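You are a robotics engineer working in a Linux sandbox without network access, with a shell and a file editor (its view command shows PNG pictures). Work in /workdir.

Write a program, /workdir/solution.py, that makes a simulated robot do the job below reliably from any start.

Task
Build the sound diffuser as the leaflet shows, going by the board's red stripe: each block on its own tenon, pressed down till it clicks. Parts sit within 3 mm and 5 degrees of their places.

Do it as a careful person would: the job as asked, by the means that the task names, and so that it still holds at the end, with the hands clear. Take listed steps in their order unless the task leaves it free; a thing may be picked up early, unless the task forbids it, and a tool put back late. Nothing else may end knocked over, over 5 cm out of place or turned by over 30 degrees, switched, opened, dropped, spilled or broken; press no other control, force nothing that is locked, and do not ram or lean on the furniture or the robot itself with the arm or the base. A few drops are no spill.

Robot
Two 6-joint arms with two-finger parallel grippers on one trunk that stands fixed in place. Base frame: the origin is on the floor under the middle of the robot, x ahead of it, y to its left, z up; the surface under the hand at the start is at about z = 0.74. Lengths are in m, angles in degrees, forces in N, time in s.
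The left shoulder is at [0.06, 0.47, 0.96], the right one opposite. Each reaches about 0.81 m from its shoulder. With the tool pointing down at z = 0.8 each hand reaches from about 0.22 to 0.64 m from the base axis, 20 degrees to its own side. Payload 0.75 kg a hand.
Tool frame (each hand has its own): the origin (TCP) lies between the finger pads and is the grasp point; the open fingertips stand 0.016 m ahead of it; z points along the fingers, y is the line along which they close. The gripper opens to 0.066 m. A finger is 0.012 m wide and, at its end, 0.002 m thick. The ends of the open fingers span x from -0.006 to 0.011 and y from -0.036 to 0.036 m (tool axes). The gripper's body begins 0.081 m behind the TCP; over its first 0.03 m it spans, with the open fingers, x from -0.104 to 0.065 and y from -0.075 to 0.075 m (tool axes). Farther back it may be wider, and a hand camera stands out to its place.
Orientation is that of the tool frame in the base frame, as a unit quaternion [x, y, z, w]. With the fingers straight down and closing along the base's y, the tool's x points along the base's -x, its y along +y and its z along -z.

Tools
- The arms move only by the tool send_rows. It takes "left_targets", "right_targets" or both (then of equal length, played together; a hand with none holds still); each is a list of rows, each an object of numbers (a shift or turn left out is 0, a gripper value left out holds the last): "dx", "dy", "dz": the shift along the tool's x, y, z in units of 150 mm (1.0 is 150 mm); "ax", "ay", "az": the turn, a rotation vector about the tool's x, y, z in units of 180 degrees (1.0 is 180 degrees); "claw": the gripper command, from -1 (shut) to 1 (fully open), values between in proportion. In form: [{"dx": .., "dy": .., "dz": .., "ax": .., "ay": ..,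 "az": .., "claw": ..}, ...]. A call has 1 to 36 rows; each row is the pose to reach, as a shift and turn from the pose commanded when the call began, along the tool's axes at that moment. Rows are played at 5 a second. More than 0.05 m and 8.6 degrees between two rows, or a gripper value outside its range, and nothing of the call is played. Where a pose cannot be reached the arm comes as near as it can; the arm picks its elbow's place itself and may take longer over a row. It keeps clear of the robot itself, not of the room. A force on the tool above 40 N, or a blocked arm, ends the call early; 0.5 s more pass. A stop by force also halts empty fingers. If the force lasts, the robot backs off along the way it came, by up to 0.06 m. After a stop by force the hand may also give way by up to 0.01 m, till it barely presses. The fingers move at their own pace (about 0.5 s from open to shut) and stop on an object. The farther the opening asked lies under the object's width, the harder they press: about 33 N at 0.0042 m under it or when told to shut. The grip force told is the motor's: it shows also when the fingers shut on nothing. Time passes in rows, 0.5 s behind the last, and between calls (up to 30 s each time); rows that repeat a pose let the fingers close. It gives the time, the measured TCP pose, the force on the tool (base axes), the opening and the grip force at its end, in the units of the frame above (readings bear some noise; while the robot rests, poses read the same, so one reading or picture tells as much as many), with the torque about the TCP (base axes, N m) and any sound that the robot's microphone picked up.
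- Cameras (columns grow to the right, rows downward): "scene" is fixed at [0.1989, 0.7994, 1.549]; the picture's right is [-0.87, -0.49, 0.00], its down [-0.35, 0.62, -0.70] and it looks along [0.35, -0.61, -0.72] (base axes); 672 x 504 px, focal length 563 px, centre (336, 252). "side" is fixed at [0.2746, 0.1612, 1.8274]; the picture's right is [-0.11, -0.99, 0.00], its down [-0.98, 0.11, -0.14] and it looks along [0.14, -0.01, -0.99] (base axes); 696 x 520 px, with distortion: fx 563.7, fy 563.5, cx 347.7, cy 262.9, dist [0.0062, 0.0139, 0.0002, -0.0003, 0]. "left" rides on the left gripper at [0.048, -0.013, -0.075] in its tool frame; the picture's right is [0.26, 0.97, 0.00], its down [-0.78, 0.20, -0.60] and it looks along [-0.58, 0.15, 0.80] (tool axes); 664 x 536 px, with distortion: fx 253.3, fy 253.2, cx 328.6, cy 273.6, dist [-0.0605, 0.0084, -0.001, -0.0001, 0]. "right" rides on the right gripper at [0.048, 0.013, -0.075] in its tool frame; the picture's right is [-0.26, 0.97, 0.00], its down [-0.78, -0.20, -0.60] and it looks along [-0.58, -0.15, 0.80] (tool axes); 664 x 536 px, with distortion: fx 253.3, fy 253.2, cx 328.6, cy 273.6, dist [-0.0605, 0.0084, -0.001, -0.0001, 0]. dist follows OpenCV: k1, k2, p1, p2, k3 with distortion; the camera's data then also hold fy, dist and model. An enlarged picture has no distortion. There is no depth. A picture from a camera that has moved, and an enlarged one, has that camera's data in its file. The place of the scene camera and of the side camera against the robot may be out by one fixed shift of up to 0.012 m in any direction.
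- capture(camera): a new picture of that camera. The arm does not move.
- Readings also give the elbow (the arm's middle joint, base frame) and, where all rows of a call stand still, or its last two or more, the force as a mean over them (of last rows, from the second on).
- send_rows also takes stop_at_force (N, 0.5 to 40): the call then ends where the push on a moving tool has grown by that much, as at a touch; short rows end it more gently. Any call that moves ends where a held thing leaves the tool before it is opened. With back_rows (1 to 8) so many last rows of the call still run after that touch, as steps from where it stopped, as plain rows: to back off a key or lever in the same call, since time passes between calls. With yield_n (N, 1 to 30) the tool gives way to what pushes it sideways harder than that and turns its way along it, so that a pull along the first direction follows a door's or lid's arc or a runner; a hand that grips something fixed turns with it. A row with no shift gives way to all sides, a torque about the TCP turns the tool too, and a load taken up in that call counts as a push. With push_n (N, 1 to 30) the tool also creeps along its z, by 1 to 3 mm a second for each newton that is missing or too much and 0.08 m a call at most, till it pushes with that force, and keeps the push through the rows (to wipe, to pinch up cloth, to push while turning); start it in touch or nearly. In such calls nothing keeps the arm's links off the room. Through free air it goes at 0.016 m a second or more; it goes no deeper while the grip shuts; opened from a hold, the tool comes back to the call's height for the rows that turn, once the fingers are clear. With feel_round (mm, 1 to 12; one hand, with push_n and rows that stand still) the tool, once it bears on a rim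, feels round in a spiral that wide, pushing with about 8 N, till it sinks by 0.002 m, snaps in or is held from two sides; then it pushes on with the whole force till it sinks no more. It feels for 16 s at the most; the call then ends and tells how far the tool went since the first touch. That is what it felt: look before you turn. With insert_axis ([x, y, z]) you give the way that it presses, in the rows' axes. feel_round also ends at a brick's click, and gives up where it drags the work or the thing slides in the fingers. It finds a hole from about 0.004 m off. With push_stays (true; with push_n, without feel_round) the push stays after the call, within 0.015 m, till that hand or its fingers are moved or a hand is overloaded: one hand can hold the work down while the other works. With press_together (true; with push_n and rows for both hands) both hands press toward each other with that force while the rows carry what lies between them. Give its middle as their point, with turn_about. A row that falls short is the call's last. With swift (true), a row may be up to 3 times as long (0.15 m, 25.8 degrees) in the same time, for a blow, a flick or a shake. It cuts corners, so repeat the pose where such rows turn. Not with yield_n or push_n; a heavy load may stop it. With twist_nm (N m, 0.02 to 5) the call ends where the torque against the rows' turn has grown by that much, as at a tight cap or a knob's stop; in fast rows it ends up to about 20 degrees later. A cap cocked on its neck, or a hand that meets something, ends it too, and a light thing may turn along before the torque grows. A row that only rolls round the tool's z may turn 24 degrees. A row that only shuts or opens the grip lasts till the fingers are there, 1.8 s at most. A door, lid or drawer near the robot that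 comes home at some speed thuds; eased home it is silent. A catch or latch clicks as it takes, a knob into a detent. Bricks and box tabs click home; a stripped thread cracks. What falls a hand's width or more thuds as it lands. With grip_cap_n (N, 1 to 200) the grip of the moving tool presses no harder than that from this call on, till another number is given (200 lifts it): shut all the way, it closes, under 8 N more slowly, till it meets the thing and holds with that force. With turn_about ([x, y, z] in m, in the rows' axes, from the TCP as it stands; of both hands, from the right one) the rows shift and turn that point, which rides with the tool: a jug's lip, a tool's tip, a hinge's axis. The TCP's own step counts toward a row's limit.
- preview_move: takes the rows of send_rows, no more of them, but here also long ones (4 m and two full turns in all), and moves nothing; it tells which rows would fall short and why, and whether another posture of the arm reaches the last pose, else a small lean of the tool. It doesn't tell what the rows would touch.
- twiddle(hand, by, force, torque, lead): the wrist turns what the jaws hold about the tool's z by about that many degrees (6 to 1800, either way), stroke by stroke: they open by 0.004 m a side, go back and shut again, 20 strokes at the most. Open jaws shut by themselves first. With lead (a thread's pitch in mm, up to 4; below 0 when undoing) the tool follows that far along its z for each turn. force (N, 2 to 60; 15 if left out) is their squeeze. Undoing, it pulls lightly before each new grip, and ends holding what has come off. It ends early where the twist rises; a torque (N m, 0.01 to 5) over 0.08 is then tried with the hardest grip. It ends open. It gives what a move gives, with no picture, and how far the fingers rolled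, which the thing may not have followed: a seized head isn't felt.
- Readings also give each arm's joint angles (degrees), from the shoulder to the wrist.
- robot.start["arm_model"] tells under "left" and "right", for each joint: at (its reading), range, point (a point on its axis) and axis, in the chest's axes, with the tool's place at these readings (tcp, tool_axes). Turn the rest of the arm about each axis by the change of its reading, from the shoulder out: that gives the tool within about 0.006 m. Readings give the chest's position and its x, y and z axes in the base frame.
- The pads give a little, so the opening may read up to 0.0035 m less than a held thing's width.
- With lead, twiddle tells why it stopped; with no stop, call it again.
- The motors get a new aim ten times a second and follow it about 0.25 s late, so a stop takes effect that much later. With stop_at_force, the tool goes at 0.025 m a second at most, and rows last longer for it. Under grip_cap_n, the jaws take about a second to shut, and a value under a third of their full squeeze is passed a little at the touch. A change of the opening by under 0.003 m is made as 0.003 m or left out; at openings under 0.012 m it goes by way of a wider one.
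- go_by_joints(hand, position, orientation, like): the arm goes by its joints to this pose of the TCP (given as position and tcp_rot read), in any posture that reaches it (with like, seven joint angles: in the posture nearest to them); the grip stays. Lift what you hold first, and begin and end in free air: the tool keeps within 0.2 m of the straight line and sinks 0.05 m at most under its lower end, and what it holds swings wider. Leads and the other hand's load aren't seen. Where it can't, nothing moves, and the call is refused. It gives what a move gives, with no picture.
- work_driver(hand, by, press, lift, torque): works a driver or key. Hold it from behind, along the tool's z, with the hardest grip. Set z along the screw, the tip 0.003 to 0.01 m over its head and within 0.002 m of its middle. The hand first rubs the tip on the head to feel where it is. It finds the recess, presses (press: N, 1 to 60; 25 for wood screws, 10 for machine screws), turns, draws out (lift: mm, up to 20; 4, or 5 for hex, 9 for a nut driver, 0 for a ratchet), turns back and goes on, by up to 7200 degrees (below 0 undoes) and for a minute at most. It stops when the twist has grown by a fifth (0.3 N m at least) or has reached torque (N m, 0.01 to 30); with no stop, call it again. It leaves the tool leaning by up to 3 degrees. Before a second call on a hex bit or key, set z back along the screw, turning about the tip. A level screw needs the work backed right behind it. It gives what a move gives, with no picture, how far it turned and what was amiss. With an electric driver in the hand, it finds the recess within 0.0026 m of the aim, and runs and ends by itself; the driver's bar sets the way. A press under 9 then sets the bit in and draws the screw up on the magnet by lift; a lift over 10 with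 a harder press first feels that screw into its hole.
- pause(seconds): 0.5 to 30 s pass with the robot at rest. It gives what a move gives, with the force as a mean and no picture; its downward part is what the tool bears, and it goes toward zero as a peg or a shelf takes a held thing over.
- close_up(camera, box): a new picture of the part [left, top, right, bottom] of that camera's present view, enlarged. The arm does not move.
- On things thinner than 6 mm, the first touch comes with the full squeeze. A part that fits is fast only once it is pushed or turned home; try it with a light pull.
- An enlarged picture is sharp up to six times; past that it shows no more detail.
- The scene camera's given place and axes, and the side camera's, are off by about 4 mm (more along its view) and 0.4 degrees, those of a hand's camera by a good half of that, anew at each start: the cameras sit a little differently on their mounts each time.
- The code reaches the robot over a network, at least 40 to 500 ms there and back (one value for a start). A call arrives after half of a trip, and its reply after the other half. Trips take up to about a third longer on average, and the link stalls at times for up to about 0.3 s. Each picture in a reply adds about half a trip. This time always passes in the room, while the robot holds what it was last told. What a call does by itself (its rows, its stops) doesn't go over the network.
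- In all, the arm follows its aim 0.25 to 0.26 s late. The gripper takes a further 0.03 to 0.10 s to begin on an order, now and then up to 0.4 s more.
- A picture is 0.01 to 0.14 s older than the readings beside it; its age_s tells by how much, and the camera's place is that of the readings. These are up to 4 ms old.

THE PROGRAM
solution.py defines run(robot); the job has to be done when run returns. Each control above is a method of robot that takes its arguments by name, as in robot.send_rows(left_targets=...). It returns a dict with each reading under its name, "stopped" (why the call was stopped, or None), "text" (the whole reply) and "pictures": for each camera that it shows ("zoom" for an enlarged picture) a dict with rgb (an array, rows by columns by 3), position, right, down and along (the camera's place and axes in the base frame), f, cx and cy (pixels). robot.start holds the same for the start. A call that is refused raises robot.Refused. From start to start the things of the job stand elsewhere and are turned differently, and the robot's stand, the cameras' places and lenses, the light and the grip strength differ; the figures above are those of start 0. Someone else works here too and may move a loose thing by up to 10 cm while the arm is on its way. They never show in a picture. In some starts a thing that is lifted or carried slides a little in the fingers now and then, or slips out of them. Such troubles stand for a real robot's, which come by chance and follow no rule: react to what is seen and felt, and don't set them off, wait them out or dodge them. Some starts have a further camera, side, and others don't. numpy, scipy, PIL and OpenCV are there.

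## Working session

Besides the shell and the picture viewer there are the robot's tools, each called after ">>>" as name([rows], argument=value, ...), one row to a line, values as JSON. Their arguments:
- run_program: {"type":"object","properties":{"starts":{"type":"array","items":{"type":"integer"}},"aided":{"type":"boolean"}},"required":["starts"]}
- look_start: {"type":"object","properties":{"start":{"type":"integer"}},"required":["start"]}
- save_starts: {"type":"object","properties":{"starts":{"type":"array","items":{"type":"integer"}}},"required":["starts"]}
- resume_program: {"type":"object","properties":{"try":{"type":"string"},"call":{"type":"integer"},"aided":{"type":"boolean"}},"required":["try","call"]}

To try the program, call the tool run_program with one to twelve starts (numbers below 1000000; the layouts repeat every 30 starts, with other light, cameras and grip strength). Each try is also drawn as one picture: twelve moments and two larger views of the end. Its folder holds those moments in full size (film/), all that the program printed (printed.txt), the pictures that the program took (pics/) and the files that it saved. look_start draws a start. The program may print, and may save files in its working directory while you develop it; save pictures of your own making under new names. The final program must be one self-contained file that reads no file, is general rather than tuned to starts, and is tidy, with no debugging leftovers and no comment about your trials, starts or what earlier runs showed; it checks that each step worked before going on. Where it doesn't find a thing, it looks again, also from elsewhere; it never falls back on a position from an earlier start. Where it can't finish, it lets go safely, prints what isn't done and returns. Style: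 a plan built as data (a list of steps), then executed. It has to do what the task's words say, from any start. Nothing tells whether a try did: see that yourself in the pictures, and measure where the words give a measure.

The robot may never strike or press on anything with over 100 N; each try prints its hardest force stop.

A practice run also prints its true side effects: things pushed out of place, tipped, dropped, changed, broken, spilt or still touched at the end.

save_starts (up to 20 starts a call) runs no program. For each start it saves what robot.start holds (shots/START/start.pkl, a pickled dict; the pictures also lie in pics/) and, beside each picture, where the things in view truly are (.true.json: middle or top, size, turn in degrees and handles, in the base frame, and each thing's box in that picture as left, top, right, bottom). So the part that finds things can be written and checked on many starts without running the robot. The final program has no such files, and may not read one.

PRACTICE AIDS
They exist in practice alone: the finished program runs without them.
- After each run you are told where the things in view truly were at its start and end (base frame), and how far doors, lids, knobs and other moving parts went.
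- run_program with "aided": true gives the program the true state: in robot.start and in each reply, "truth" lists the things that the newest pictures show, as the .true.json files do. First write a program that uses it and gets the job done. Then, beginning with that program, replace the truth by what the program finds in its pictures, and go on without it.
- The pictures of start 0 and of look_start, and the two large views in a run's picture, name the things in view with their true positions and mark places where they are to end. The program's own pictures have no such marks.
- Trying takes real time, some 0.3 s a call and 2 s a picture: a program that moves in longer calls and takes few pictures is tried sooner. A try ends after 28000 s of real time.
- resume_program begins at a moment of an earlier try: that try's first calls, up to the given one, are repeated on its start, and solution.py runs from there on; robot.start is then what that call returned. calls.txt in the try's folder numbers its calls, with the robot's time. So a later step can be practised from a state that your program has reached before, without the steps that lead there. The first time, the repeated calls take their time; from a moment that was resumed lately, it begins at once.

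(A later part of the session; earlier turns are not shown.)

```bash
cd /workdir
tail -qn1 runs/017_*/log.txt; grep -B22 "did not click" runs/017_start7/log.txt | grep -v "gauge\|follow_board" | cut -c1-150 | head -50
```

```text
 END 652 calls 818.3 s; real 766 cpu 47
 END 450 calls 652.8 s; real 593 cpu 44
 END 455 calls 556.8 s; real 567 cpu 32
 END 1294 calls 1467.7 s; real 1582 cpu 86
    sight_seat -> ([[537.3, 366.5, 811.3] y-172.8 t179.5], [ -0.73  -0.65 -28.33   0.29  -0.24  -0.34]) 
   move l [[537.3, 366.5, 827.3] y-172.8 t179.5] off[0.1, 0.9, 0.0, -0.1, 0.1, 0.4] F[5.0, -0.0, 5.0] w33.8 #315
    sight_seat -> ([[537.4, 366.6, 811.1] y-172.8 t179.5], [  0.19  -0.4  -16.32   0.12  -0.1   -0.35]) 
   move l [[537.4, 366.6, 816.1] y-172.8 t179.5] off[0.3, 0.8, -0.0, 0.1, 0.1, 0.1] F[5.0, -0.0, 5.0] w33.8 #317
   move l [[537.4, 366.6, 809.1] y-172.8 t179.5] off[0.5, 0.3, 2.1, 0.1, 0.1, -0.0] F[2.0, -0.0, 8.0] w33.8 #318
    sight_seat -> ([[537.5, 366.9, 810.8] y-172.8 t179.4], [-0.48 -0.01 -0.54 -0.27  0.12 -0.04]) 
   move l [[537.4, 366.6, 841.1] y-172.8 t179.5] off[0.1, 0.4, -2.3, 0.1, 0.0, 0.0] F[-3.0, 1.0, -9.0] w50.8 #321
  press_home((0, 2)) #321 t439
   move l [[538.9, 367.7, 839.0] y-172.7 t180.0] off[0.5, 0.1, 0.1, 0.1, -0.2, -0.1] F[15.0, -4.0, -2.0] w50.8 #322
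   move l [[538.9, 367.7, 819.0] y-172.7 t180.0] off[1.9, 0.3, 6.9, -0.2, -0.4, -0.2] F[4.0, -1.0, 13.0] w0.0 #324
   move l [[538.9, 367.7, 816.0] y-172.7 t180.0] off[2.0, 0.4, 9.8, -0.1, -0.4, -0.2] F[1.0, 1.0, 17.0] w0.0 #325
   move l [[538.9, 367.7, 813.0] y-172.7 t180.0] off[2.2, 0.6, 12.6, -0.1, -0.7, -0.2] F[6.0, -0.0, 23.0] w0.0 #326
   move l [[538.9, 367.7, 810.0] y-172.7 t180.0] off[2.3, 0.8, 15.6, -0.1, -1.0, -0.3] F[-6.0, 2.0, 25.0] w0.0 #327
   move l [[538.9, 367.7, 807.0] y-172.7 t180.0] off[2.6, 1.0, 18.6, -0.1, -1.1, -0.3] F[-7.0, 4.0, 28.0] w0.0 #328
   move l [[538.9, 367.7, 804.0] y-172.7 t180.0] off[2.9, 1.1, 21.5, -0.2, -1.3, -0.3] F[0.0, 1.0, 33.0] w0.0 #329
   move l [[538.9, 367.7, 857.0] y-172.7 t180.0] off[-0.3, -1.3, -2.0, -0.3, -0.2, -0.2] F[-4.0, 0.0, -7.0] w0.0 #330
  !! fit_block the block did not click
 recover() #331 t452
  move l [[539.9, 366.0, 887.6] y-172.9 t179.6] off[-0.1, -0.0, -1.8, 0.0, 0.0, 0.0] F[-4.0, 1.0, -8.0] w66.0 #332
  check_board() #332 t454
   move l [[451.3, 373.9, 1009.5] y164.4 t180.0] off[0.0, -0.3, -1.2, -0.0, -0.4, -0.1] F[18.0, -3.0, 3.0] w66.0 #333
     find_blocks -> () 
    note_blocks -> v334 cream0 teal3 orange5 black5 
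  take_stock([0.54, 0.366, 0.858]) #334 t455
   move l [[528.7, 381.6, 987.5] y167.8 t180.0] off[-0.3, -0.9, 0.4, -0.3, -0.0, 0.1] F[-20.0, 4.0, -6.0] w66.0 #335
     find_blocks -> () 
    note_blocks -> v336 cream0 teal3 orange5 black5 
 fit_block((0, 2)) #336 t457
  press_home((0, 2)) #336 t457
   move l [[539.0, 365.0, 839.0] y167.9 t180.0] off[-0.1, 1.4, 0.8, 0.1, -0.0, -0.1] F[3.0, 0.0, 5.0] w66.0 #337
   move l [[539.0, 365.0, 819.0] y167.9 t180.0] off[1.5, 0.1, 6.9, 0.1, -0.2, 0.0] F[1.0, 1.0, 14.0] w0.0 #339
   move l [[539.0, 365.0, 816.0] y167.9 t180.0] off[1.7, 0.3, 9.7, 0.1, -0.3, 0.0] F[5.0, -1.0, 20.0] w0.0 #340
   move l [[539.0, 365.0, 813.0] y167.9 t180.0] off[2.0, 0.4, 12.6, 0.1, -0.4, 0.0] F[4.0, 1.0, 22.0] w0.0 #341
   move l [[539.0, 365.0, 810.0] y167.9 t180.0] off[2.2, 0.5, 15.6, 0.1, -0.5, 0.0] F[-2.0, 3.0, 25.0] w0.0 #342
   move l [[539.0, 365.0, 807.0] y167.9 t180.0] off[2.7, 1.0, 18.6, 0.0, -0.7, 0.1] F[0.0, 1.0, 29.0] w0.0 #343
   move l [[539.0, 365.0, 804.0] y167.9 t180.0] off[2.8, 0.9, 21.5, 0.0, -0.8, 0.2] F[-3.0, 3.0, 32.0] w0.0 #344
   move l [[539.0, 365.0, 857.0] y167.9 t180.0] off[0.9, -0.2, -3.0, 0.1, 0.4, -0.2] F[-2.0, 1.0, -8.0] w0.0 #345
  !! fit_block the block did not click
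--
   move l [[509.1, 288.9, 828.5] y-172.7 t171.1] off[-0.8, 0.1, -0.6, 0.1, 0.1, 0.4] F[-13.0, 5.0, 2.0] w33.8 #375
    sight_seat -> ([[509.2, 288.9, 811.5] y-172.7 t171.1], [  1.3   -0.12 -16.43  -0.17  -0.22  -0.52]) 
   move l [[509.2, 288.9, 827.5] y-172.7 t171.1] off[0.2, -0.4, 0.1, -0.2, 0.1, 0.0] F[3.0, -2.0, 4.0] w33.8 #377
    sight_seat -> ([[509.2, 289.0, 811.4] y-172.7 t171.1], [  0.19   0.73 -16.25   0.2   -0.09  -0.04]) 
   move l [[509.2, 289.0, 816.4] y-172.7 t171.1] off[0.2, 0.4, 0.2, 0.1, -0.0, 0.0] F[4.0, -1.0, 4.0] w33.8 #379
   move l [[509.2, 289.0, 809.4] y-172.7 t171.1] off[1.1, 0.1, 2.4, 0.0, -0.2, 0.0] F[4.0, -1.0, 8.0] w33.8 #380
    sight_seat -> ([[509.3, 289.2, 811.5] y-172.8 t171.0], [-0.77  0.01 -0.44 -0.02  0.08 -0.04]) 
   move l [[509.2, 289.0, 841.4] y-172.7 t171.1] off[-2.5, 0.9, -0.9, -0.0, -0.0, 0.2] F[-2.0, 2.0, -8.0] w50.8 #383
  press_home((1, 4)) #383 t512
   move l [[512.4, 290.2, 839.0] y-172.5 t180.0] off[-1.6, 1.1, -1.3, 0.0, 0.3, 0.1] F[-18.0, 7.0, 0.0] w50.8 #384
   move l [[512.4, 290.2, 819.0] y-172.5 t180.0] off[1.2, -0.2, 6.8, -0.1, -0.3, 0.1] F[-0.0, 0.0, 14.0] w0.0 #386
```

View /workdir/runs/017_start7/film.png

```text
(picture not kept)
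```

```bash
cd /workdir && ls && wc -l src/* && cat build.sh && cat src/00* src/10_geometry.py src/20_arm.py
```

```text
__pycache__
build.sh
dev.py
devview.py
exp.py
lib.py
mont.py
offline.py
old
pics
runs
shots
solution.py
src
start0
t_blocks.py
truth.py
view
   92 src/10_geometry.py
  187 src/20_arm.py
  171 src/30_things.py
  188 src/40_view.py
   82 src/50_board.py
   60 src/52_leaflet.py
  172 src/55_blocks.py
   79 src/60_ground.py
  166 src/65_planning.py
  147 src/70_bench.py
  383 src/80_job.py
 1727 total
#!/bin/sh
# build.sh [extra files]: sources + dev + extras -> solution.py ; lib.py = sources only
cd /workdir; cat src/*.py > lib.py; cat lib.py "$@" > solution.py; python3 -m py_compile solution.py
import copy
import itertools
from dataclasses import dataclass, field

import cv2
import numpy as np
from scipy.spatial.transform import Rotation

MM = 0.001
DEG = np.pi / 180


class Trouble(Exception):
    """A step did not come off; the message says what was seen or felt."""


# ---------------------------------------------------------------- geometry


def rot(vector):
    return cv2.Rodrigues(np.array(vector, float))[0]


def rot_y(angle):
    c, s = np.cos(angle), np.sin(angle)
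    return np.array([[c, 0, s], [0, 1, 0], [-s, 0, c]])


def rot_z(angle):
    c, s = np.cos(angle), np.sin(angle)
    return np.array([[c, -s, 0], [s, c, 0], [0, 0, 1]])


def rotvec(R):
    return Rotation.from_matrix(R).as_rotvec()


def frame(R=np.eye(3), p=(0, 0, 0)):
    M = np.eye(4)
    M[:3, :3], M[:3, 3] = R, p
    return M


def inv(M):
    return frame(M[:3, :3].T, -M[:3, :3].T @ M[:3, 3])


def apply(M, points):
    return np.asarray(points) @ M[:3, :3].T + M[:3, 3]


def apply_each(poses, points):
    return points @ poses[:, :3, :3].transpose(0, 2, 1) + poses[:, None, :3, 3]


def raised(M, dz):
    return frame(p=(0, 0, dz)) @ M


def nudged(M, twist):
    """M shifted by twist[:3] and turned about its own origin by twist[3:], in its parent's axes."""
    return frame(rot(twist[3:]) @ M[:3, :3], M[:3, 3] + twist[:3])


def gap(A, B):
    """The twist that nudges B onto A."""
    return np.r_[A[:3, 3] - B[:3, 3], rotvec(A[:3, :3] @ B[:3, :3].T)]


def yaw_of(M):
    return np.arctan2(M[1, 0], M[0, 0])


def tilt_of(M):
    return np.arccos(np.clip(M[2, 2], -1, 1))


def wrap(angle, period=2 * np.pi):
    return (angle + period / 2) % period - period / 2


def norm(v):
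    return np.linalg.norm(v, axis=-1)


def bearing(v):
    return np.arctan2(v[..., 1], v[..., 0])


def tool_down(p, yaw):
    """Tool pose at p with the fingers straight down and the camera looking along the heading yaw."""
    return frame(rot_z(yaw) @ rot_y(np.pi), p)


# ---------------------------------------------------------------- the arms

JOINTS = [0, 1, 3, 4, 5, 6]
FULL_OPENING = 66 * MM


class Linkage:
    """Closed-form kinematics of a six-joint arm with a spherical wrist."""

    def __init__(self, start, side):
        model = start["arm_model"][side]
        points = np.array(model["point"]) + start["chest position"]
        tcp = np.add(model["tcp"], start["chest position"])
        self.shoulder, elbow, wrist = points[1], points[3], points[5]
        self.upper, self.fore, self.hand = norm(elbow - self.shoulder), norm(wrist - elbow), norm(tcp - wrist)
        self.bend = np.arccos((elbow - self.shoulder)[2] / self.upper) - model["at"][1] * DEG
        mirror = np.sign(model["axis"][0][2])
        self.signs = np.array([mirror, 1, 1, mirror, 1, mirror])
        self.low, self.high = np.array(model["range"])[JOINTS].T * DEG + [[3 * DEG], [-3 * DEG]]
        self.low[2:5], self.high[3] = (self.bend + 10 * DEG, -100 * DEG, 12 * DEG), 100 * DEG

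    def pose(self, q):
        base = rot_z(q[0])
        forearm = base @ rot_y(q[1] + q[2])
        R = forearm @ rot_z(q[3]) @ rot_y(q[4]) @ rot_z(q[5])
        upper = base @ rot_y(q[1] + self.bend)
        return frame(R, self.shoulder + self.upper * upper[:, 2] + self.fore * forearm[:, 2] + self.hand * R[:, 2])

    def jacobian(self, q):
        here = self.pose(q)
        return np.array([gap(self.pose(q + 1e-5 * unit), here) for unit in np.eye(6)]).T / 1e-5

    def joints(self, M):
        """The joint angles for a pose, or for each in a stack of poses."""
        d = M[..., :3, 3] - self.hand * M[..., :3, 2] - self.shoulder
        cosine = (norm(d) ** 2 - self.upper**2 - self.fore**2) / (2 * self.upper * self.fore)
        elbow = np.arccos(np.clip(cosine, -1, 1))
        inner = np.arctan2(self.fore * np.sin(elbow), self.upper + self.fore * np.cos(elbow))
        base, upper = bearing(d), np.arctan2(norm(d[..., :2]), d[..., 2]) - inner
        x, y, z = np.moveaxis(M[..., :3, :3], (-2, -1), (0, 1))
        x, y = np.cos(base) * x + np.sin(base) * y, np.cos(base) * y - np.sin(base) * x
        x, z = np.cos(upper + elbow) * x - np.sin(upper + elbow) * z, np.cos(upper + elbow) * z + np.sin(upper + elbow) * x
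        wrist = np.arctan2(y[2], x[2]), np.arccos(np.clip(z[2], -1, 1)), np.arctan2(z[1], -z[0])
        return np.stack([base, upper - self.bend, elbow + self.bend, *wrist], -1)

    def effort(self, M):
        """How awkward a pose is: infinite out of reach, and higher near the joints' limits."""
        q = self.joints(M)
        spare = np.minimum(q - self.low, self.high - q) / (np.array([10, 10, 40, 40, 20, 30]) * DEG)
        strain = 5 * np.maximum(1 - spare, 0) ** 2 + (q / (np.array([720, 720, 720, 120, 720, 240]) * DEG)) ** 2
        return np.where(spare.min(-1) > 0.1, strain.sum(-1), np.inf)


class Slack:
    """How far each joint stays from its aim: a sag, and friction against the way it last went."""

    def __init__(self):
        self.sag = np.array([0, 0.4, -0.15, 0, 0.15, 0]) * DEG
        self.friction = np.array([0.16, 1.05, 0.42, 0.17, 0.2, 0.22]) * DEG
        self.doubt = np.array([np.diag([(0.3 * DEG) ** 2, (0.25 * f) ** 2]) for f in self.friction])

    def aim(self, q, way):
        return q - self.sag + self.friction * way

    def learn(self, aim, q, way, travel):
        """One Kalman step a joint; way is 0 for a joint that stood still."""
        for j, lag in enumerate(q - aim):
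            self.doubt[j] += np.diag([0.5 * DEG, 0.2 * self.friction[j]]) ** 2 * (0.002 + travel**2)
            held_back = abs(lag - self.sag[j]) > self.friction[j]
            side = way[j] or (np.sign(self.sag[j] - lag) if held_back else 0)
            if side:
                h = np.array([1, -side])
                gain = self.doubt[j] @ h / (h @ self.doubt[j] @ h + (0.12 * DEG) ** 2)
                step = gain * (lag - self.sag[j] + side * self.friction[j])
                self.sag[j] += step[0]
                self.friction[j] = np.clip(self.friction[j] + step[1], 0.05 * DEG, 2.5 * DEG)
                self.doubt[j] -= np.outer(gain, h @ self.doubt[j])


def camera_pose(picture):
    axes = np.stack([picture["right"], picture["down"], picture["along"]], 1)
    return frame(Rotation.from_matrix(axes).as_matrix(), picture["position"])


class Arm:
    """One arm. Poses given to it and by it are true poses: readings corrected by the joint offsets."""

    def __init__(self, robot, side):
        self.robot, self.side = robot, side
        self.links, self.slack = Linkage(robot.start, side), Slack()
        self.offsets = np.zeros(6)
        self.take(robot.start)
        self.commanded = self.links.pose(self.q)
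        self.mount_as_told = inv(self.commanded) @ camera_pose(robot.start["pictures"][side])
        self.mount = self.mount_as_told
        self.opening = FULL_OPENING
        self.held = None  # the block in the fingers, its pose in tool axes
        self.clicks = 0

    def take(self, reply):
        self.q = np.array(reply[self.side + "_joint angles"])[JOINTS] * self.links.signs * DEG
        self.sharpen(frame(Rotation.from_quat(reply[self.side + "_tcp_rot"]).as_matrix(), reply[self.side + "_position"]))
        self.width = reply[self.side + "_grip_width"]
        self.force = np.array(reply[self.side + "_ft_force"])

    def sharpen(self, told, doubt=0.035 * DEG):
        """Improves the joint readings, which are off by about doubt, from a told pose of the tool."""
        weight = doubt / np.repeat([0.12 * MM, 0.055 * DEG], 3)
        J = self.links.jacobian(self.q) * weight[:, None]
        self.q = self.q + np.linalg.solve(J.T @ J + np.eye(6), J.T @ (gap(told, self.links.pose(self.q)) * weight))

    @property
    def pose(self):
        return self.links.pose(self.q + self.offsets)

    def route(self, goals, stride):
        """Joint readings, one set a row, along straight lines through the goals."""
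        rows, start = [], self.pose
        for goal in goals:
            a, b = self.links.joints(start), self.links.joints(goal)
            turn = abs(b - a) @ [1, 0, 0, 1, 0, 1] + abs((b - a) @ [0, 1, 1, 0, 1, 0])
            fine = int(turn / (2 * DEG)) + 2
            Rs = [self.links.pose(a + (b - a) * t)[:3, :3] for t in np.linspace(0, 1, fine)]
            swing = sum(norm(rotvec(R.T @ S)) for R, S in zip(Rs, Rs[1:]))
            count = int(max(norm(goal[:3, 3] - start[:3, 3]) / stride, swing / (7 * DEG))) + 1
            for t in np.arange(1, count + 1) / count:
                R = self.links.pose(a + (b - a) * t)[:3, :3]
                rows.append(self.links.joints(frame(R, start[:3, 3] * (1 - t) + goal[:3, 3] * t)) - self.offsets)
            start = goal
        return np.array(rows)

    def play(self, poses):
        """Sends commanded poses, adding rows where two lie too far apart."""
        rows, last = [], self.commanded
        for M in poses:
            step = gap(M, last)
            count = int(max(norm(step[:3]) / (49 * MM), norm(step[3:]) / (8.4 * DEG))) + 1
            rows += [nudged(last, step * (i + 1) / count) for i in range(count)]
            last = M
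        claw = 2 * self.opening / FULL_OPENING - 1
        for first in range(0, len(rows), 36):
            targets = []
            for M in rows[first : first + 36]:
                D = inv(self.commanded) @ M
                values = np.r_[D[:3, 3] / 0.15, rotvec(D[:3, :3]) / np.pi, claw]
                targets.append(dict(zip(("dx", "dy", "dz", "ax", "ay", "az", "claw"), values.tolist())))
            reply = self.robot.send_rows(**{self.side + "_targets": targets})
            self.take(reply)
            self.commanded = M
            self.clicks += any(word in str(reply.get("heard")) for word in ("snap", "click"))
            if reply["stopped"]:
                self.commanded = self.links.pose(self.q)
                raise Trouble(reply["stopped"])

    def move(self, *goals, stride=40 * MM, free=True):
        """Goes through the goals, aiming past each joint's friction. free: nothing is in touch."""
        before = self.q
        rows = self.route(goals, stride)
        ways = np.clip(np.diff(np.vstack([before, rows]), axis=0) / (0.06 * DEG), -1, 1)
        aims = self.slack.aim(rows, ways)
        self.play([self.links.pose(q) for q in (*aims, aims[-1])])
        if free:
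            went = self.q - (before if len(rows) == 1 else rows[-2] - ways[-1] * DEG * (abs(ways[-1]) == 1))
            sliding = (abs(went) > 0.1 * DEG) & (abs(self.q - before) > 0.1 * DEG) & (went * ways[-1] > 0)
            self.slack.learn(aims[-1], self.q, np.sign(went) * sliding, norm(self.q[:3] - before[:3]))

    def grip(self, opening):
        self.opening = opening
        self.play([self.commanded])

    def heading(self, point):
        return bearing(point - self.links.shoulder)

    def outlook(self, point, distance, turn=0.0, least_lean=0.0):
        """A pose from which the hand camera sees the point clear of the fingers, or None.

        The tool leans away from the shoulder as far as it must, and is rolled by turn.
        """
        ray = np.array([-np.sin(12 * DEG), 0, np.cos(12 * DEG)])
        for lean in np.arange(least_lean, 61 * DEG, 5 * DEG):
            R = rot_z(self.heading(point)) @ rot_y(np.pi - lean) @ rot_z(-turn)
            M = frame(R, point - R @ (distance * ray + self.mount[:3, 3]))
            if self.links.effort(M) < 4:
                return M
        return Nonecat: 'src/00*': No such file or directory
```

```bash
cd /workdir && cat src/30_things.py src/40_view.py src/50_board.py
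```

```text
# ---------------------------------------------------------------- the things

TABLE = 740 * MM
TRAY_FLOOR = TABLE + 4 * MM
TRAY_RIM = TABLE + 16 * MM
BOARD_TOP = TABLE + 22 * MM
WORKSPACE = np.array([[0.19, -0.45], [0.74, 0.74]])

SIDE = 35 * MM
PITCH = 37 * MM
TENON_SIDE, TENON_HEIGHT = 16 * MM, 11 * MM
HEIGHTS = {"cream": 24 * MM, "teal": 48 * MM, "orange": 72 * MM, "black": 96 * MM}  # in the leaflet's order
CELLS = list(itertools.product(range(5), range(5)))  # (row, column); the stripe runs along row 4
CORNERS = np.array(list(itertools.product((-1, 1), repeat=3)))


@dataclass(eq=False)
class Box:
    pose: np.ndarray  # of its middle
    half: np.ndarray

    def corners(self):
        return apply(self.pose, CORNERS * self.half)


def standing_box(pose, x, y, z):
    """The box that spans these (low, high) ranges in the given frame."""
    spans = np.array([x, y, z])
    return Box(pose @ frame(p=spans.mean(1)), np.diff(spans)[:, 0] / 2)


def edges_of(rings, rounding=0.0, creases=False, spacing=2 * MM):
    """Points on the edges of a solid made of stacked rectangles (half x, half y, z).

    A row holds the point, its edge's direction, the two faces' normals, and (rounding, creases, spacing).
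    """
    V = np.array([[(-x, -y, z), (x, -y, z), (x, y, z), (-x, y, z)] for x, y, z in rings])
    sides = np.cross(np.roll(V, -1, 1)[:-1] - V[:-1], V[1:] - V[:-1])
    N = np.vstack([[[(0, 0, -1)] * 4], sides / norm(sides)[..., None], [[(0, 0, 1)] * 4]])
    lines = [(V[i, j], V[i, (j + 1) % 4], N[i, j], N[i + 1, j]) for i in range(len(V)) for j in range(4)]
    lines += [(V[i - 1, j], V[i, j], N[i, j], N[i, j - 1]) for i in range(1, len(V)) for j in range(4)]
    rows = []
    for a, b, one, other in lines:
        count = int(norm(b - a) / spacing)
        for t in np.arange(1, count) / max(count, 1):
            rows.append((a + (b - a) * t, (b - a) / norm(b - a), one, other, (rounding, creases, spacing)))
    return np.array(rows)


def block_edges(height, rounding=0.8 * MM):
    x, z = SIDE / 2 - rounding, height / 2 - rounding
    return edges_of([(x, x, -z), (x, x, z)], rounding, True, 2.5 * MM)


def shifted(edges, p):
    return edges + np.vstack([p, np.zeros((4, 3))])


BLOCK_EDGES = {kind: block_edges(height) for kind, height in HEIGHTS.items()}
TENON_EDGES = edges_of(np.array([(8, 8, 0), (8, 8, 8.8), (6.5, 6.5, 11)]) * MM)
STRIPE_MIDDLE = np.array([0, -104.3, 0]) * MM
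STRIPE_EDGES = shifted(edges_of(np.array([(90.5, 4, 0), (90.5, 4, 0.2)]) * MM, spacing=3 * MM), STRIPE_MIDDLE)


@dataclass(eq=False)
class Block:
    """Its pose is that of its middle, with z pointing from the socket end to the plain end."""

    kind: str
    pose: np.ndarray
    ends_known: bool = False
    merit: float = 1.0  # how well the picture that last showed it bore it out

    @property
    def height(self):
        return HEIGHTS[self.kind]

    @property
    def at(self):
        return self.pose[:3, 3]

    @property
    def upright(self):
        return tilt_of(self.pose) < 20 * DEG

    def box(self):
        return Box(self.pose, np.array([SIDE, SIDE, self.height]) / 2)

    def placed(self, pose):
        return Block(self.kind, pose, self.ends_known, self.merit)


@dataclass(eq=False)
class Board:
    """Its pose is that of the middle cell on its top face, with y pointing away from the stripe."""

    pose: np.ndarray
    pattern: dict  # cell: kind of block
    filled: set = field(default_factory=set)

    @staticmethod
    def spot(cell, z=0.0):
        return np.array([(cell[1] - 2) * PITCH, (2 - cell[0]) * PITCH, z])

    def seat(self, cell):
        """The block of this cell as it stands when it is home."""
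        kind = self.pattern[cell]
        return Block(kind, self.pose @ frame(p=self.spot(cell, HEIGHTS[kind] / 2)), True)

    def slab(self):
        return standing_box(self.pose, (-0.1, 0.1), (-0.112, 0.1), (TABLE - BOARD_TOP, 0))

    def part(self, cell):
        if cell in self.filled:
            return self.seat(cell).box()
        span = (-TENON_SIDE / 2, TENON_SIDE / 2)
        return standing_box(self.pose @ frame(p=self.spot(cell)), span, span, (0, TENON_HEIGHT))

    def parts(self):
        return [self.part(cell) for cell in self.pattern]

    def edges(self):
        rows = [STRIPE_EDGES]
        for cell, kind in self.pattern.items():
            if cell in self.filled:
                rows.append(shifted(BLOCK_EDGES[kind], self.spot(cell, HEIGHTS[kind] / 2)))
            else:
                rows.append(shifted(TENON_EDGES, self.spot(cell)))
        return np.vstack(rows)


# A finger as cross-sections in tool axes: z, x from, x to, and y from, y to beyond half the opening.
FINGER = np.array([(16, -1.5, 9.5, 0, 2.5), (-35, -21, 20, 4, 24), (-52, -27, 28, 6, 29), (-76, -22, 22, 6, 29)]) * MM


def finger_corners(opening, sign):
    return np.array([(x, sign * (opening / 2 + y), z) for z, *s in FINGER for x in s[:2] for y in s[2:]])


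def loft(sections, spacing):
    """Points over the solid whose cross-sections are (z, x from, x to, y from, y to)."""
    points = []
    for one, other in zip(sections, sections[1:]):
        for z, x0, x1, y0, y1 in np.linspace(one, other, int(abs(other[0] - one[0]) / spacing) + 2):
            xs, ys = (np.linspace(a, b, int((b - a) / spacing) + 2) for a, b in ((x0, x1), (y0, y1)))
            points += itertools.product(xs, ys, [z])
    return np.array(points)


FINGER_POINTS = loft(FINGER, 8 * MM)
PALM = [(-76, -35, 30, -75, 75), (-111, -35, 30, -75, 75)]
CAMERA = [(-70, 30, 68, -30, 30), (-111, 30, 68, -30, 30)]
BRACKET = [(-81, -104, -35, -28, 28), (-140, -104, -35, -28, 28)]
WRIST = [(-111, -35, 35, -40, 40), (-230, -35, 35, -35, 35)]
BODY_POINTS = np.vstack([loft(np.array(part) * MM, 20 * MM) for part in (PALM, CAMERA, BRACKET, WRIST)])


def finger_points(opening):
    finger = FINGER_POINTS + (0, opening / 2, 0)
    return np.vstack([finger, finger * (1, -1, 1)])


def hand_points(opening, held=None):
    """Points over the gripper, and the block that it holds, in tool axes."""
    points = [finger_points(opening), BODY_POINTS]
    if held:
        x, y, z = held.box().half
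        points.append(apply(held.pose, loft(np.array([(-z, -x, x, -y, y), (z, -x, x, -y, y)]), 12 * MM)))
    return np.vstack(points)


# ---------------------------------------------------------------- pictures


def ramp(x, zero, one):
    return np.clip((x - zero) / (one - zero), 0, 1)


def tones(rgb):
    """Log brightness, warmth (red against blue) and greenness of each pixel."""
    mix = np.array([[1 / 3, 1 / 3, 1 / 3], [1, 0, -1], [-0.5, 1, -0.5]])
    return cv2.transform(cv2.log(cv2.GaussianBlur(rgb.astype(np.float32), (0, 0), 0.7) + 12), mix)


COLOURS = {
    "table": lambda light, warm, green: ramp(abs(warm + 0.1 * np.minimum(light, 0)), 0.13, 0.06) * ramp(light, -0.9, -0.7) * ramp(light, 0.4, 0.25),
    "red": lambda light, warm, green: ramp(warm, 0.45, 0.7) * ramp(green, -0.15, -0.3),
    "wood": lambda light, warm, green: ramp(warm, 0.22, 0.38) * ramp(green, -0.06, 0.0),
    "cream": lambda light, warm, green: ramp(warm, 0.16, 0.24) * ramp(warm + 0.1 * light, 0.56, 0.47) * ramp(light, -0.7, -0.4),
    "teal": lambda light, warm, green: ramp(green - 0.2 * warm, 0.04, 0.12),
    "orange": lambda light, warm, green: ramp(warm - 2 * green, 0.5, 0.7) * ramp(green, -0.3, -0.2),
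    "black": lambda light, warm, green: ramp(light + 1.5 * np.maximum(warm - 0.14, 0), -0.05, -0.3) * ramp(green - 0.2 * warm, 0.1, 0.04),
}


def sample(image, pixels, outside=None):
    """The image's values at these pixels, which may come in any shape."""
    flat = pixels.reshape(-1, 2).astype(np.float32)
    rows = np.vstack([flat, np.zeros((-len(flat) % 256 or 256, 2), np.float32)]).reshape(-1, 256, 2)
    border = cv2.BORDER_REPLICATE if outside is None else cv2.BORDER_CONSTANT
    values = cv2.remap(image, rows, None, cv2.INTER_LINEAR, borderMode=border, borderValue=outside or 0)
    return values.reshape(-1, *image.shape[2:])[: len(flat)].reshape(*pixels.shape[:-1], *image.shape[2:])


def hidden(eye, points, boxes, grown=0.0):
    """Which of the points lie behind one of the boxes."""
    out = np.zeros(len(points), bool)
    for box in boxes:
        R, half = box.pose[:3, :3], box.half + grown
        start, rays = (eye - box.pose[:3, 3]) @ R, (points - eye) @ R + 1e-12
        a, b = (-half - start) / rays, (half - start) / rays
        near, far = np.minimum(a, b).T, np.maximum(a, b).T
        enter = np.maximum(np.maximum(near[0], near[1]), np.maximum(near[2], 0))
        out |= enter < np.minimum(np.minimum(far[0], far[1]), np.minimum(far[2], 1))
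    return out


class View:
    """An undistorted picture with its camera's pose, its colours taken relative to the table's."""

    def __init__(self, picture, pose=None, covers=()):
        rgb, self.f = picture["rgb"], picture["f"]
        self.centre = np.array([picture["cx"], picture["cy"]]) - 0.5
        if "dist" in picture:
            K = np.array([[self.f, 0, self.centre[0]], [0, self.f, self.centre[1]], [0, 0, 1]])
            lens = K.copy()
            lens[1, 1] = picture["fy"]
            rgb = cv2.undistort(rgb, lens, np.array(picture["dist"]), None, K)
        self.rgb = rgb
        self.pose = camera_pose(picture) if pose is None else pose
        self.whole = np.pad(np.ones(np.subtract(rgb.shape[:2], 6), np.float32), 3)
        self.clear = self.whole.copy()
        for points in covers:
            self.cover(self.clear, points, 0, 7)
        self.tone = tones(rgb)
        self.tone -= self.table_tone()
        self.likenesses = {}

    @property
    def eye(self):
        return self.pose[:3, 3]

    def between_fingers(self, mount):
        """The same picture in tool axes, for what the fingers hold and so do not hide."""
        view = copy.copy(self)
        view.pose, view.clear = mount, self.whole
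        return view

    def pixels(self, points):
        C = apply(inv(self.pose), points)
        return C[..., :2] / np.maximum(C[..., 2:], 4 * MM) * self.f + self.centre

    def on_level(self, pixels, z):
        rays = np.concatenate([(pixels - self.centre) / self.f, np.ones_like(pixels[..., :1])], -1) @ self.pose[:3, :3].T
        return self.eye + rays * (z - self.eye[2]) / np.minimum(rays[..., 2:], -1e-3)

    def cover(self, image, points, value, rim=0):
        hull = cv2.convexHull(np.round(self.pixels(points) * 4).astype(np.int32))
        cv2.fillConvexPoly(image, hull, value, shift=2)
        if rim:
            cv2.polylines(image, [hull], True, value, rim, shift=2)

    def sees(self, points):
        return sample(self.clear, self.pixels(points), 0) > 0.99

    def table_tone(self):
        """The commonest bright, nearly grey tone where the table should be."""
        pixels = np.argwhere(self.clear[::6, ::6])[:, ::-1] * 6.0
        ground = self.on_level(pixels, TABLE)[:, :2]
        inside = np.all((ground > WORKSPACE[0]) & (ground < WORKSPACE[1]), axis=1)
        tone = sample(self.tone, pixels[inside] if inside.sum() > 200 else pixels)
        grey = tone[(abs(tone[:, 1] + 0.1) < 0.35) & (tone[:, 0] > 3.9)]
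        grey = grey if len(grey) > 20 else tone
        return np.array([np.percentile(grey[:, 0], 65), np.percentile(grey[:, 1], 40), np.median(grey[:, 2])], np.float32)

    def likeness(self, name):
        """From 0 to 1 for each pixel: how well it suits the named colour."""
        if name not in self.likenesses:
            self.likenesses[name] = COLOURS[name](*cv2.split(self.tone)) * self.clear
        return self.likenesses[name]

    def rectified(self, image, plane, step, size):
        """The image as laid on the plane's x and y, size pixels square round its origin."""
        C = (inv(self.pose) @ plane)[:3]
        K = np.array([[self.f, 0, self.centre[0]], [0, self.f, self.centre[1]], [0, 0, 1]])
        H = K @ np.c_[C[:, 0] * step, C[:, 1] * step, C[:, 3] - (C[:, 0] + C[:, 1]) * step * (size // 2)]
        return cv2.warpPerspective(image, H, (size, size), flags=cv2.INTER_LINEAR | cv2.WARP_INVERSE_MAP)


# ---------------------------------------------------------------- fitting models to edges

EDGE_WEIGHTS = np.array([1.0, 2.0, 2.5], np.float32)


@dataclass
class Fit:
    pose: np.ndarray
    information: np.ndarray  # about a nudge of the pose
    support: float  # the share of the edges in view that were found
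    seen: float  # their length in pixels


def edges_in_view(view, edges, pose, own, others):
    """The edge rows that the camera should see, and their points in the model's frame."""
    point, along, one, other, extra = edges.transpose(1, 0, 2)
    sight = apply(inv(pose), view.eye) - point
    sight /= norm(sight)[:, None]
    a, b = (sight * one).sum(1), (sight * other).sum(1)
    outline = a * b < 0
    out = np.where(outline[:, None], np.cross(along, sight), one + other)
    out *= (np.sign((out * (one + other)).sum(1)) / (norm(out) + 1e-9))[:, None]
    point = point + out * extra[:, :1]
    keep = np.flatnonzero(outline | ((np.minimum(a, b) > 0.12) & (extra[:, 1] > 0)))
    keep = keep[view.sees(apply(pose, point[keep]))]
    keep = keep[~hidden(view.eye, apply(pose, point[keep]), others, 1.5 * MM)]
    eye = apply(inv(pose), view.eye)
    lifted = point[keep] + sight[keep] * 4 * MM + out[keep] * 0.5 * MM
    keep = keep[~hidden(eye, lifted, own, -0.3 * MM)]
    return edges[keep], point[keep]


def fit(view, edges, guess, spread, others=(), own=(), reach=4.0, light=1.0, faint=0.15):
    """Draws a model onto the picture's edges, from the guess, which is off by about spread.

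    others are boxes that may hide it, own its own boxes in its frame; reach is the search width in pixels.
    """
    pose, stiffness = guess, np.diag(np.array(spread, float) ** -2)
    widths = [*np.geomspace(reach, 0.8, int(3 + 2 * np.log2(reach))), 0.8]
    for turn, width in enumerate(widths):
        if turn % 3 == 0:
            rows, points = edges_in_view(view, edges, pose, own, others)
            if len(rows) < 8:
                return Fit(guess, np.zeros((6, 6)), 0.0, 0.0)
        P = apply(pose, points)
        pixels = view.pixels(P)
        step = view.pixels(P + rows[:, 1] @ pose[:3, :3].T * rows[:, 4, 2:]) - pixels
        normal = step[:, ::-1] * (1, -1) / (norm(step)[:, None] + 1e-9)
        offsets = np.arange(-int(2.5 * width) - 4, int(2.5 * width) + 5)
        profile = sample(view.tone, pixels[:, None] + offsets[:, None] * normal[:, None])
        edge = norm((profile[:, 2:] - profile[:, :-2]) * EDGE_WEIGHTS * (light, 1, 1))
        before, middle, after = edge[:, :-2], edge[:, 1:-1], edge[:, 2:]
        peak = (middle >= after) & (middle > before)
        place = np.where(peak, offsets[2:-2] + 0.5 * (before - after) / np.minimum(before - 2 * middle + after, -1e-9), 0)
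        vote = peak * middle**2 / (middle**2 + faint**2) * np.exp(-0.5 * (place / width) ** 2)
        total = vote.sum(1)
        miss, length = (vote * place).sum(1) / (total + 1e-9), np.minimum(norm(step), 4)
        weight = total / (total + 0.2) * length / 3 / max(1.0, width / 2) ** 2
        C = apply(inv(view.pose), P)
        slope = np.c_[normal, -(normal * C[:, :2]).sum(1) / C[:, 2]] * view.f / C[:, 2:] @ view.pose[:3, :3].T
        J = np.c_[slope, np.cross(P - pose[:3, 3], slope)]
        information = J.T @ (J * weight[:, None])
        pose = nudged(pose, np.linalg.solve(information + stiffness, J.T @ (weight * miss) + stiffness @ gap(guess, pose)))
    return Fit(pose, information, float(np.minimum(total, 1) @ length / length.sum()), float(length.sum()))


def spread(xy, z, tilt, yaw):
    return np.array([xy * MM, xy * MM, z * MM, tilt * DEG, tilt * DEG, yaw * DEG])


# ---------------------------------------------------------------- finding the board


def level_grid(z, step, area=WORKSPACE):
    x, y = np.meshgrid(*(np.arange(a, b, step) for a, b in area.T), indexing="ij")
    return np.dstack([x, y, np.full_like(x, z)])


def search_board(view, board):
    """The board's rough pose anywhere on the table, and how well the picture's colours bear it out."""
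    step, border = 4 * MM, 40
    marks = [("red", STRIPE_MIDDLE + (x, 0, 0), 1.0) for x in np.linspace(-0.08, 0.08, 7)]
    for cell in CELLS:
        if cell in board.filled:
            marks.append((board.pattern[cell], board.spot(cell, HEIGHTS[board.pattern[cell]]), 1.0))
        else:
            marks.append(("wood", board.spot(cell, TENON_HEIGHT), 1.0 if cell in board.pattern else -1.0))
        if max(cell) < 4 and not board.filled:
            marks.append(("wood", board.spot(np.add(cell, 0.5), TENON_HEIGHT), -1.0))
    maps = {}
    for name, z in {(name, p[2]) for name, p, _ in marks}:
        likeness = sample(view.likeness(name), view.pixels(level_grid(BOARD_TOP + z, step)), 0)
        if name == "red":
            likeness = cv2.dilate(likeness, np.ones((3, 3)))
        maps[name, z] = np.pad(cv2.GaussianBlur(likeness, (0, 0), 0.8), border)
    rows, columns = np.subtract(maps["red", 0].shape, 2 * border)
    best = (-np.inf, None)
    for yaw in np.arange(-180, 180, 4) * DEG:
        score = np.zeros((rows, columns), np.float32)
        for name, p, weight in marks:
            i, j = np.round((rot_z(yaw) @ p)[:2] / step).astype(int) + border
            score += weight * maps[name, p[2]][i : i + rows, j : j + columns]
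        if score.max() > best[0]:
            xy = WORKSPACE[0] + step * np.array(np.unravel_index(score.argmax(), score.shape))
            best = (score.max(), frame(rot_z(yaw), (*xy, BOARD_TOP)))
    return best[1], best[0] / sum(weight for _, _, weight in marks if weight > 0)


def fit_board(view, board, guess, doubt, others=(), reach=4.0):
    own = Board(np.eye(4), board.pattern, board.filled).parts()
    return fit(view, board.edges(), guess, doubt, others, own, reach, light=1.0 if board.filled else 0.3)


# ---------------------------------------------------------------- calibrating an arm


def level(M, z):
    return frame(rot_z(yaw_of(M)), (M[0, 3], M[1, 3], z))


def calibrate(sights, board_pose):
    """Sets the joint offsets and camera mounts of the arms so that their sights of the board agree.

    A sight is (arm, joint readings, the camera pose assumed for it, its Fit). Returns the board's pose and the misfit.
    """
    arms = list(dict.fromkeys(sight[0] for sight in sights))
    doubt = np.r_[np.array([0.6, 0.8, 0.8, 2, 2, 2]) * DEG, [2 * MM] * 3, [0.25 * DEG] * 3]
    doubt = np.r_[0.05, 0.05, 10 * DEG, np.tile(doubt, len(arms))]
    measured = []
    for arm, q, camera, found in sights:
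        lever = np.eye(6)
        lever[:3, 3:] = np.cross(np.eye(3), found.pose[:3, 3] - camera[:3, 3]).T
        noise = np.linalg.inv(found.information + np.eye(6)) + lever @ np.diag(spread(0.4, 0.4, 0.1, 0.1) ** 2) @ lever.T
        measured.append((arm, q, inv(camera) @ found.pose, np.linalg.inv(np.linalg.cholesky(noise))))

    def adopt(x):
        for arm, values in zip(arms, (x * doubt)[3:].reshape(-1, 12)):
            arm.offsets, arm.mount = values[:6], nudged(arm.mount_as_told, values[6:])
        return nudged(board_pose, np.r_[x[:2] * doubt[:2], 0, 0, 0, x[2] * doubt[2]])

    def misses(x):
        pose = adopt(x)
        return np.concatenate([x] + [W @ gap(arm.links.pose(q + arm.offsets) @ arm.mount @ Z, pose) for arm, q, Z, W in measured])

    x = np.zeros(len(doubt))
    for _ in range(3):
        here = misses(x)
        J = np.array([misses(x + 1e-4 * unit) - here for unit in np.eye(len(x))]).T / 1e-4
        x -= np.linalg.lstsq(J, here, rcond=None)[0]
    return adopt(x), float(np.sqrt(np.mean(misses(x)[len(x) :] ** 2)))
```

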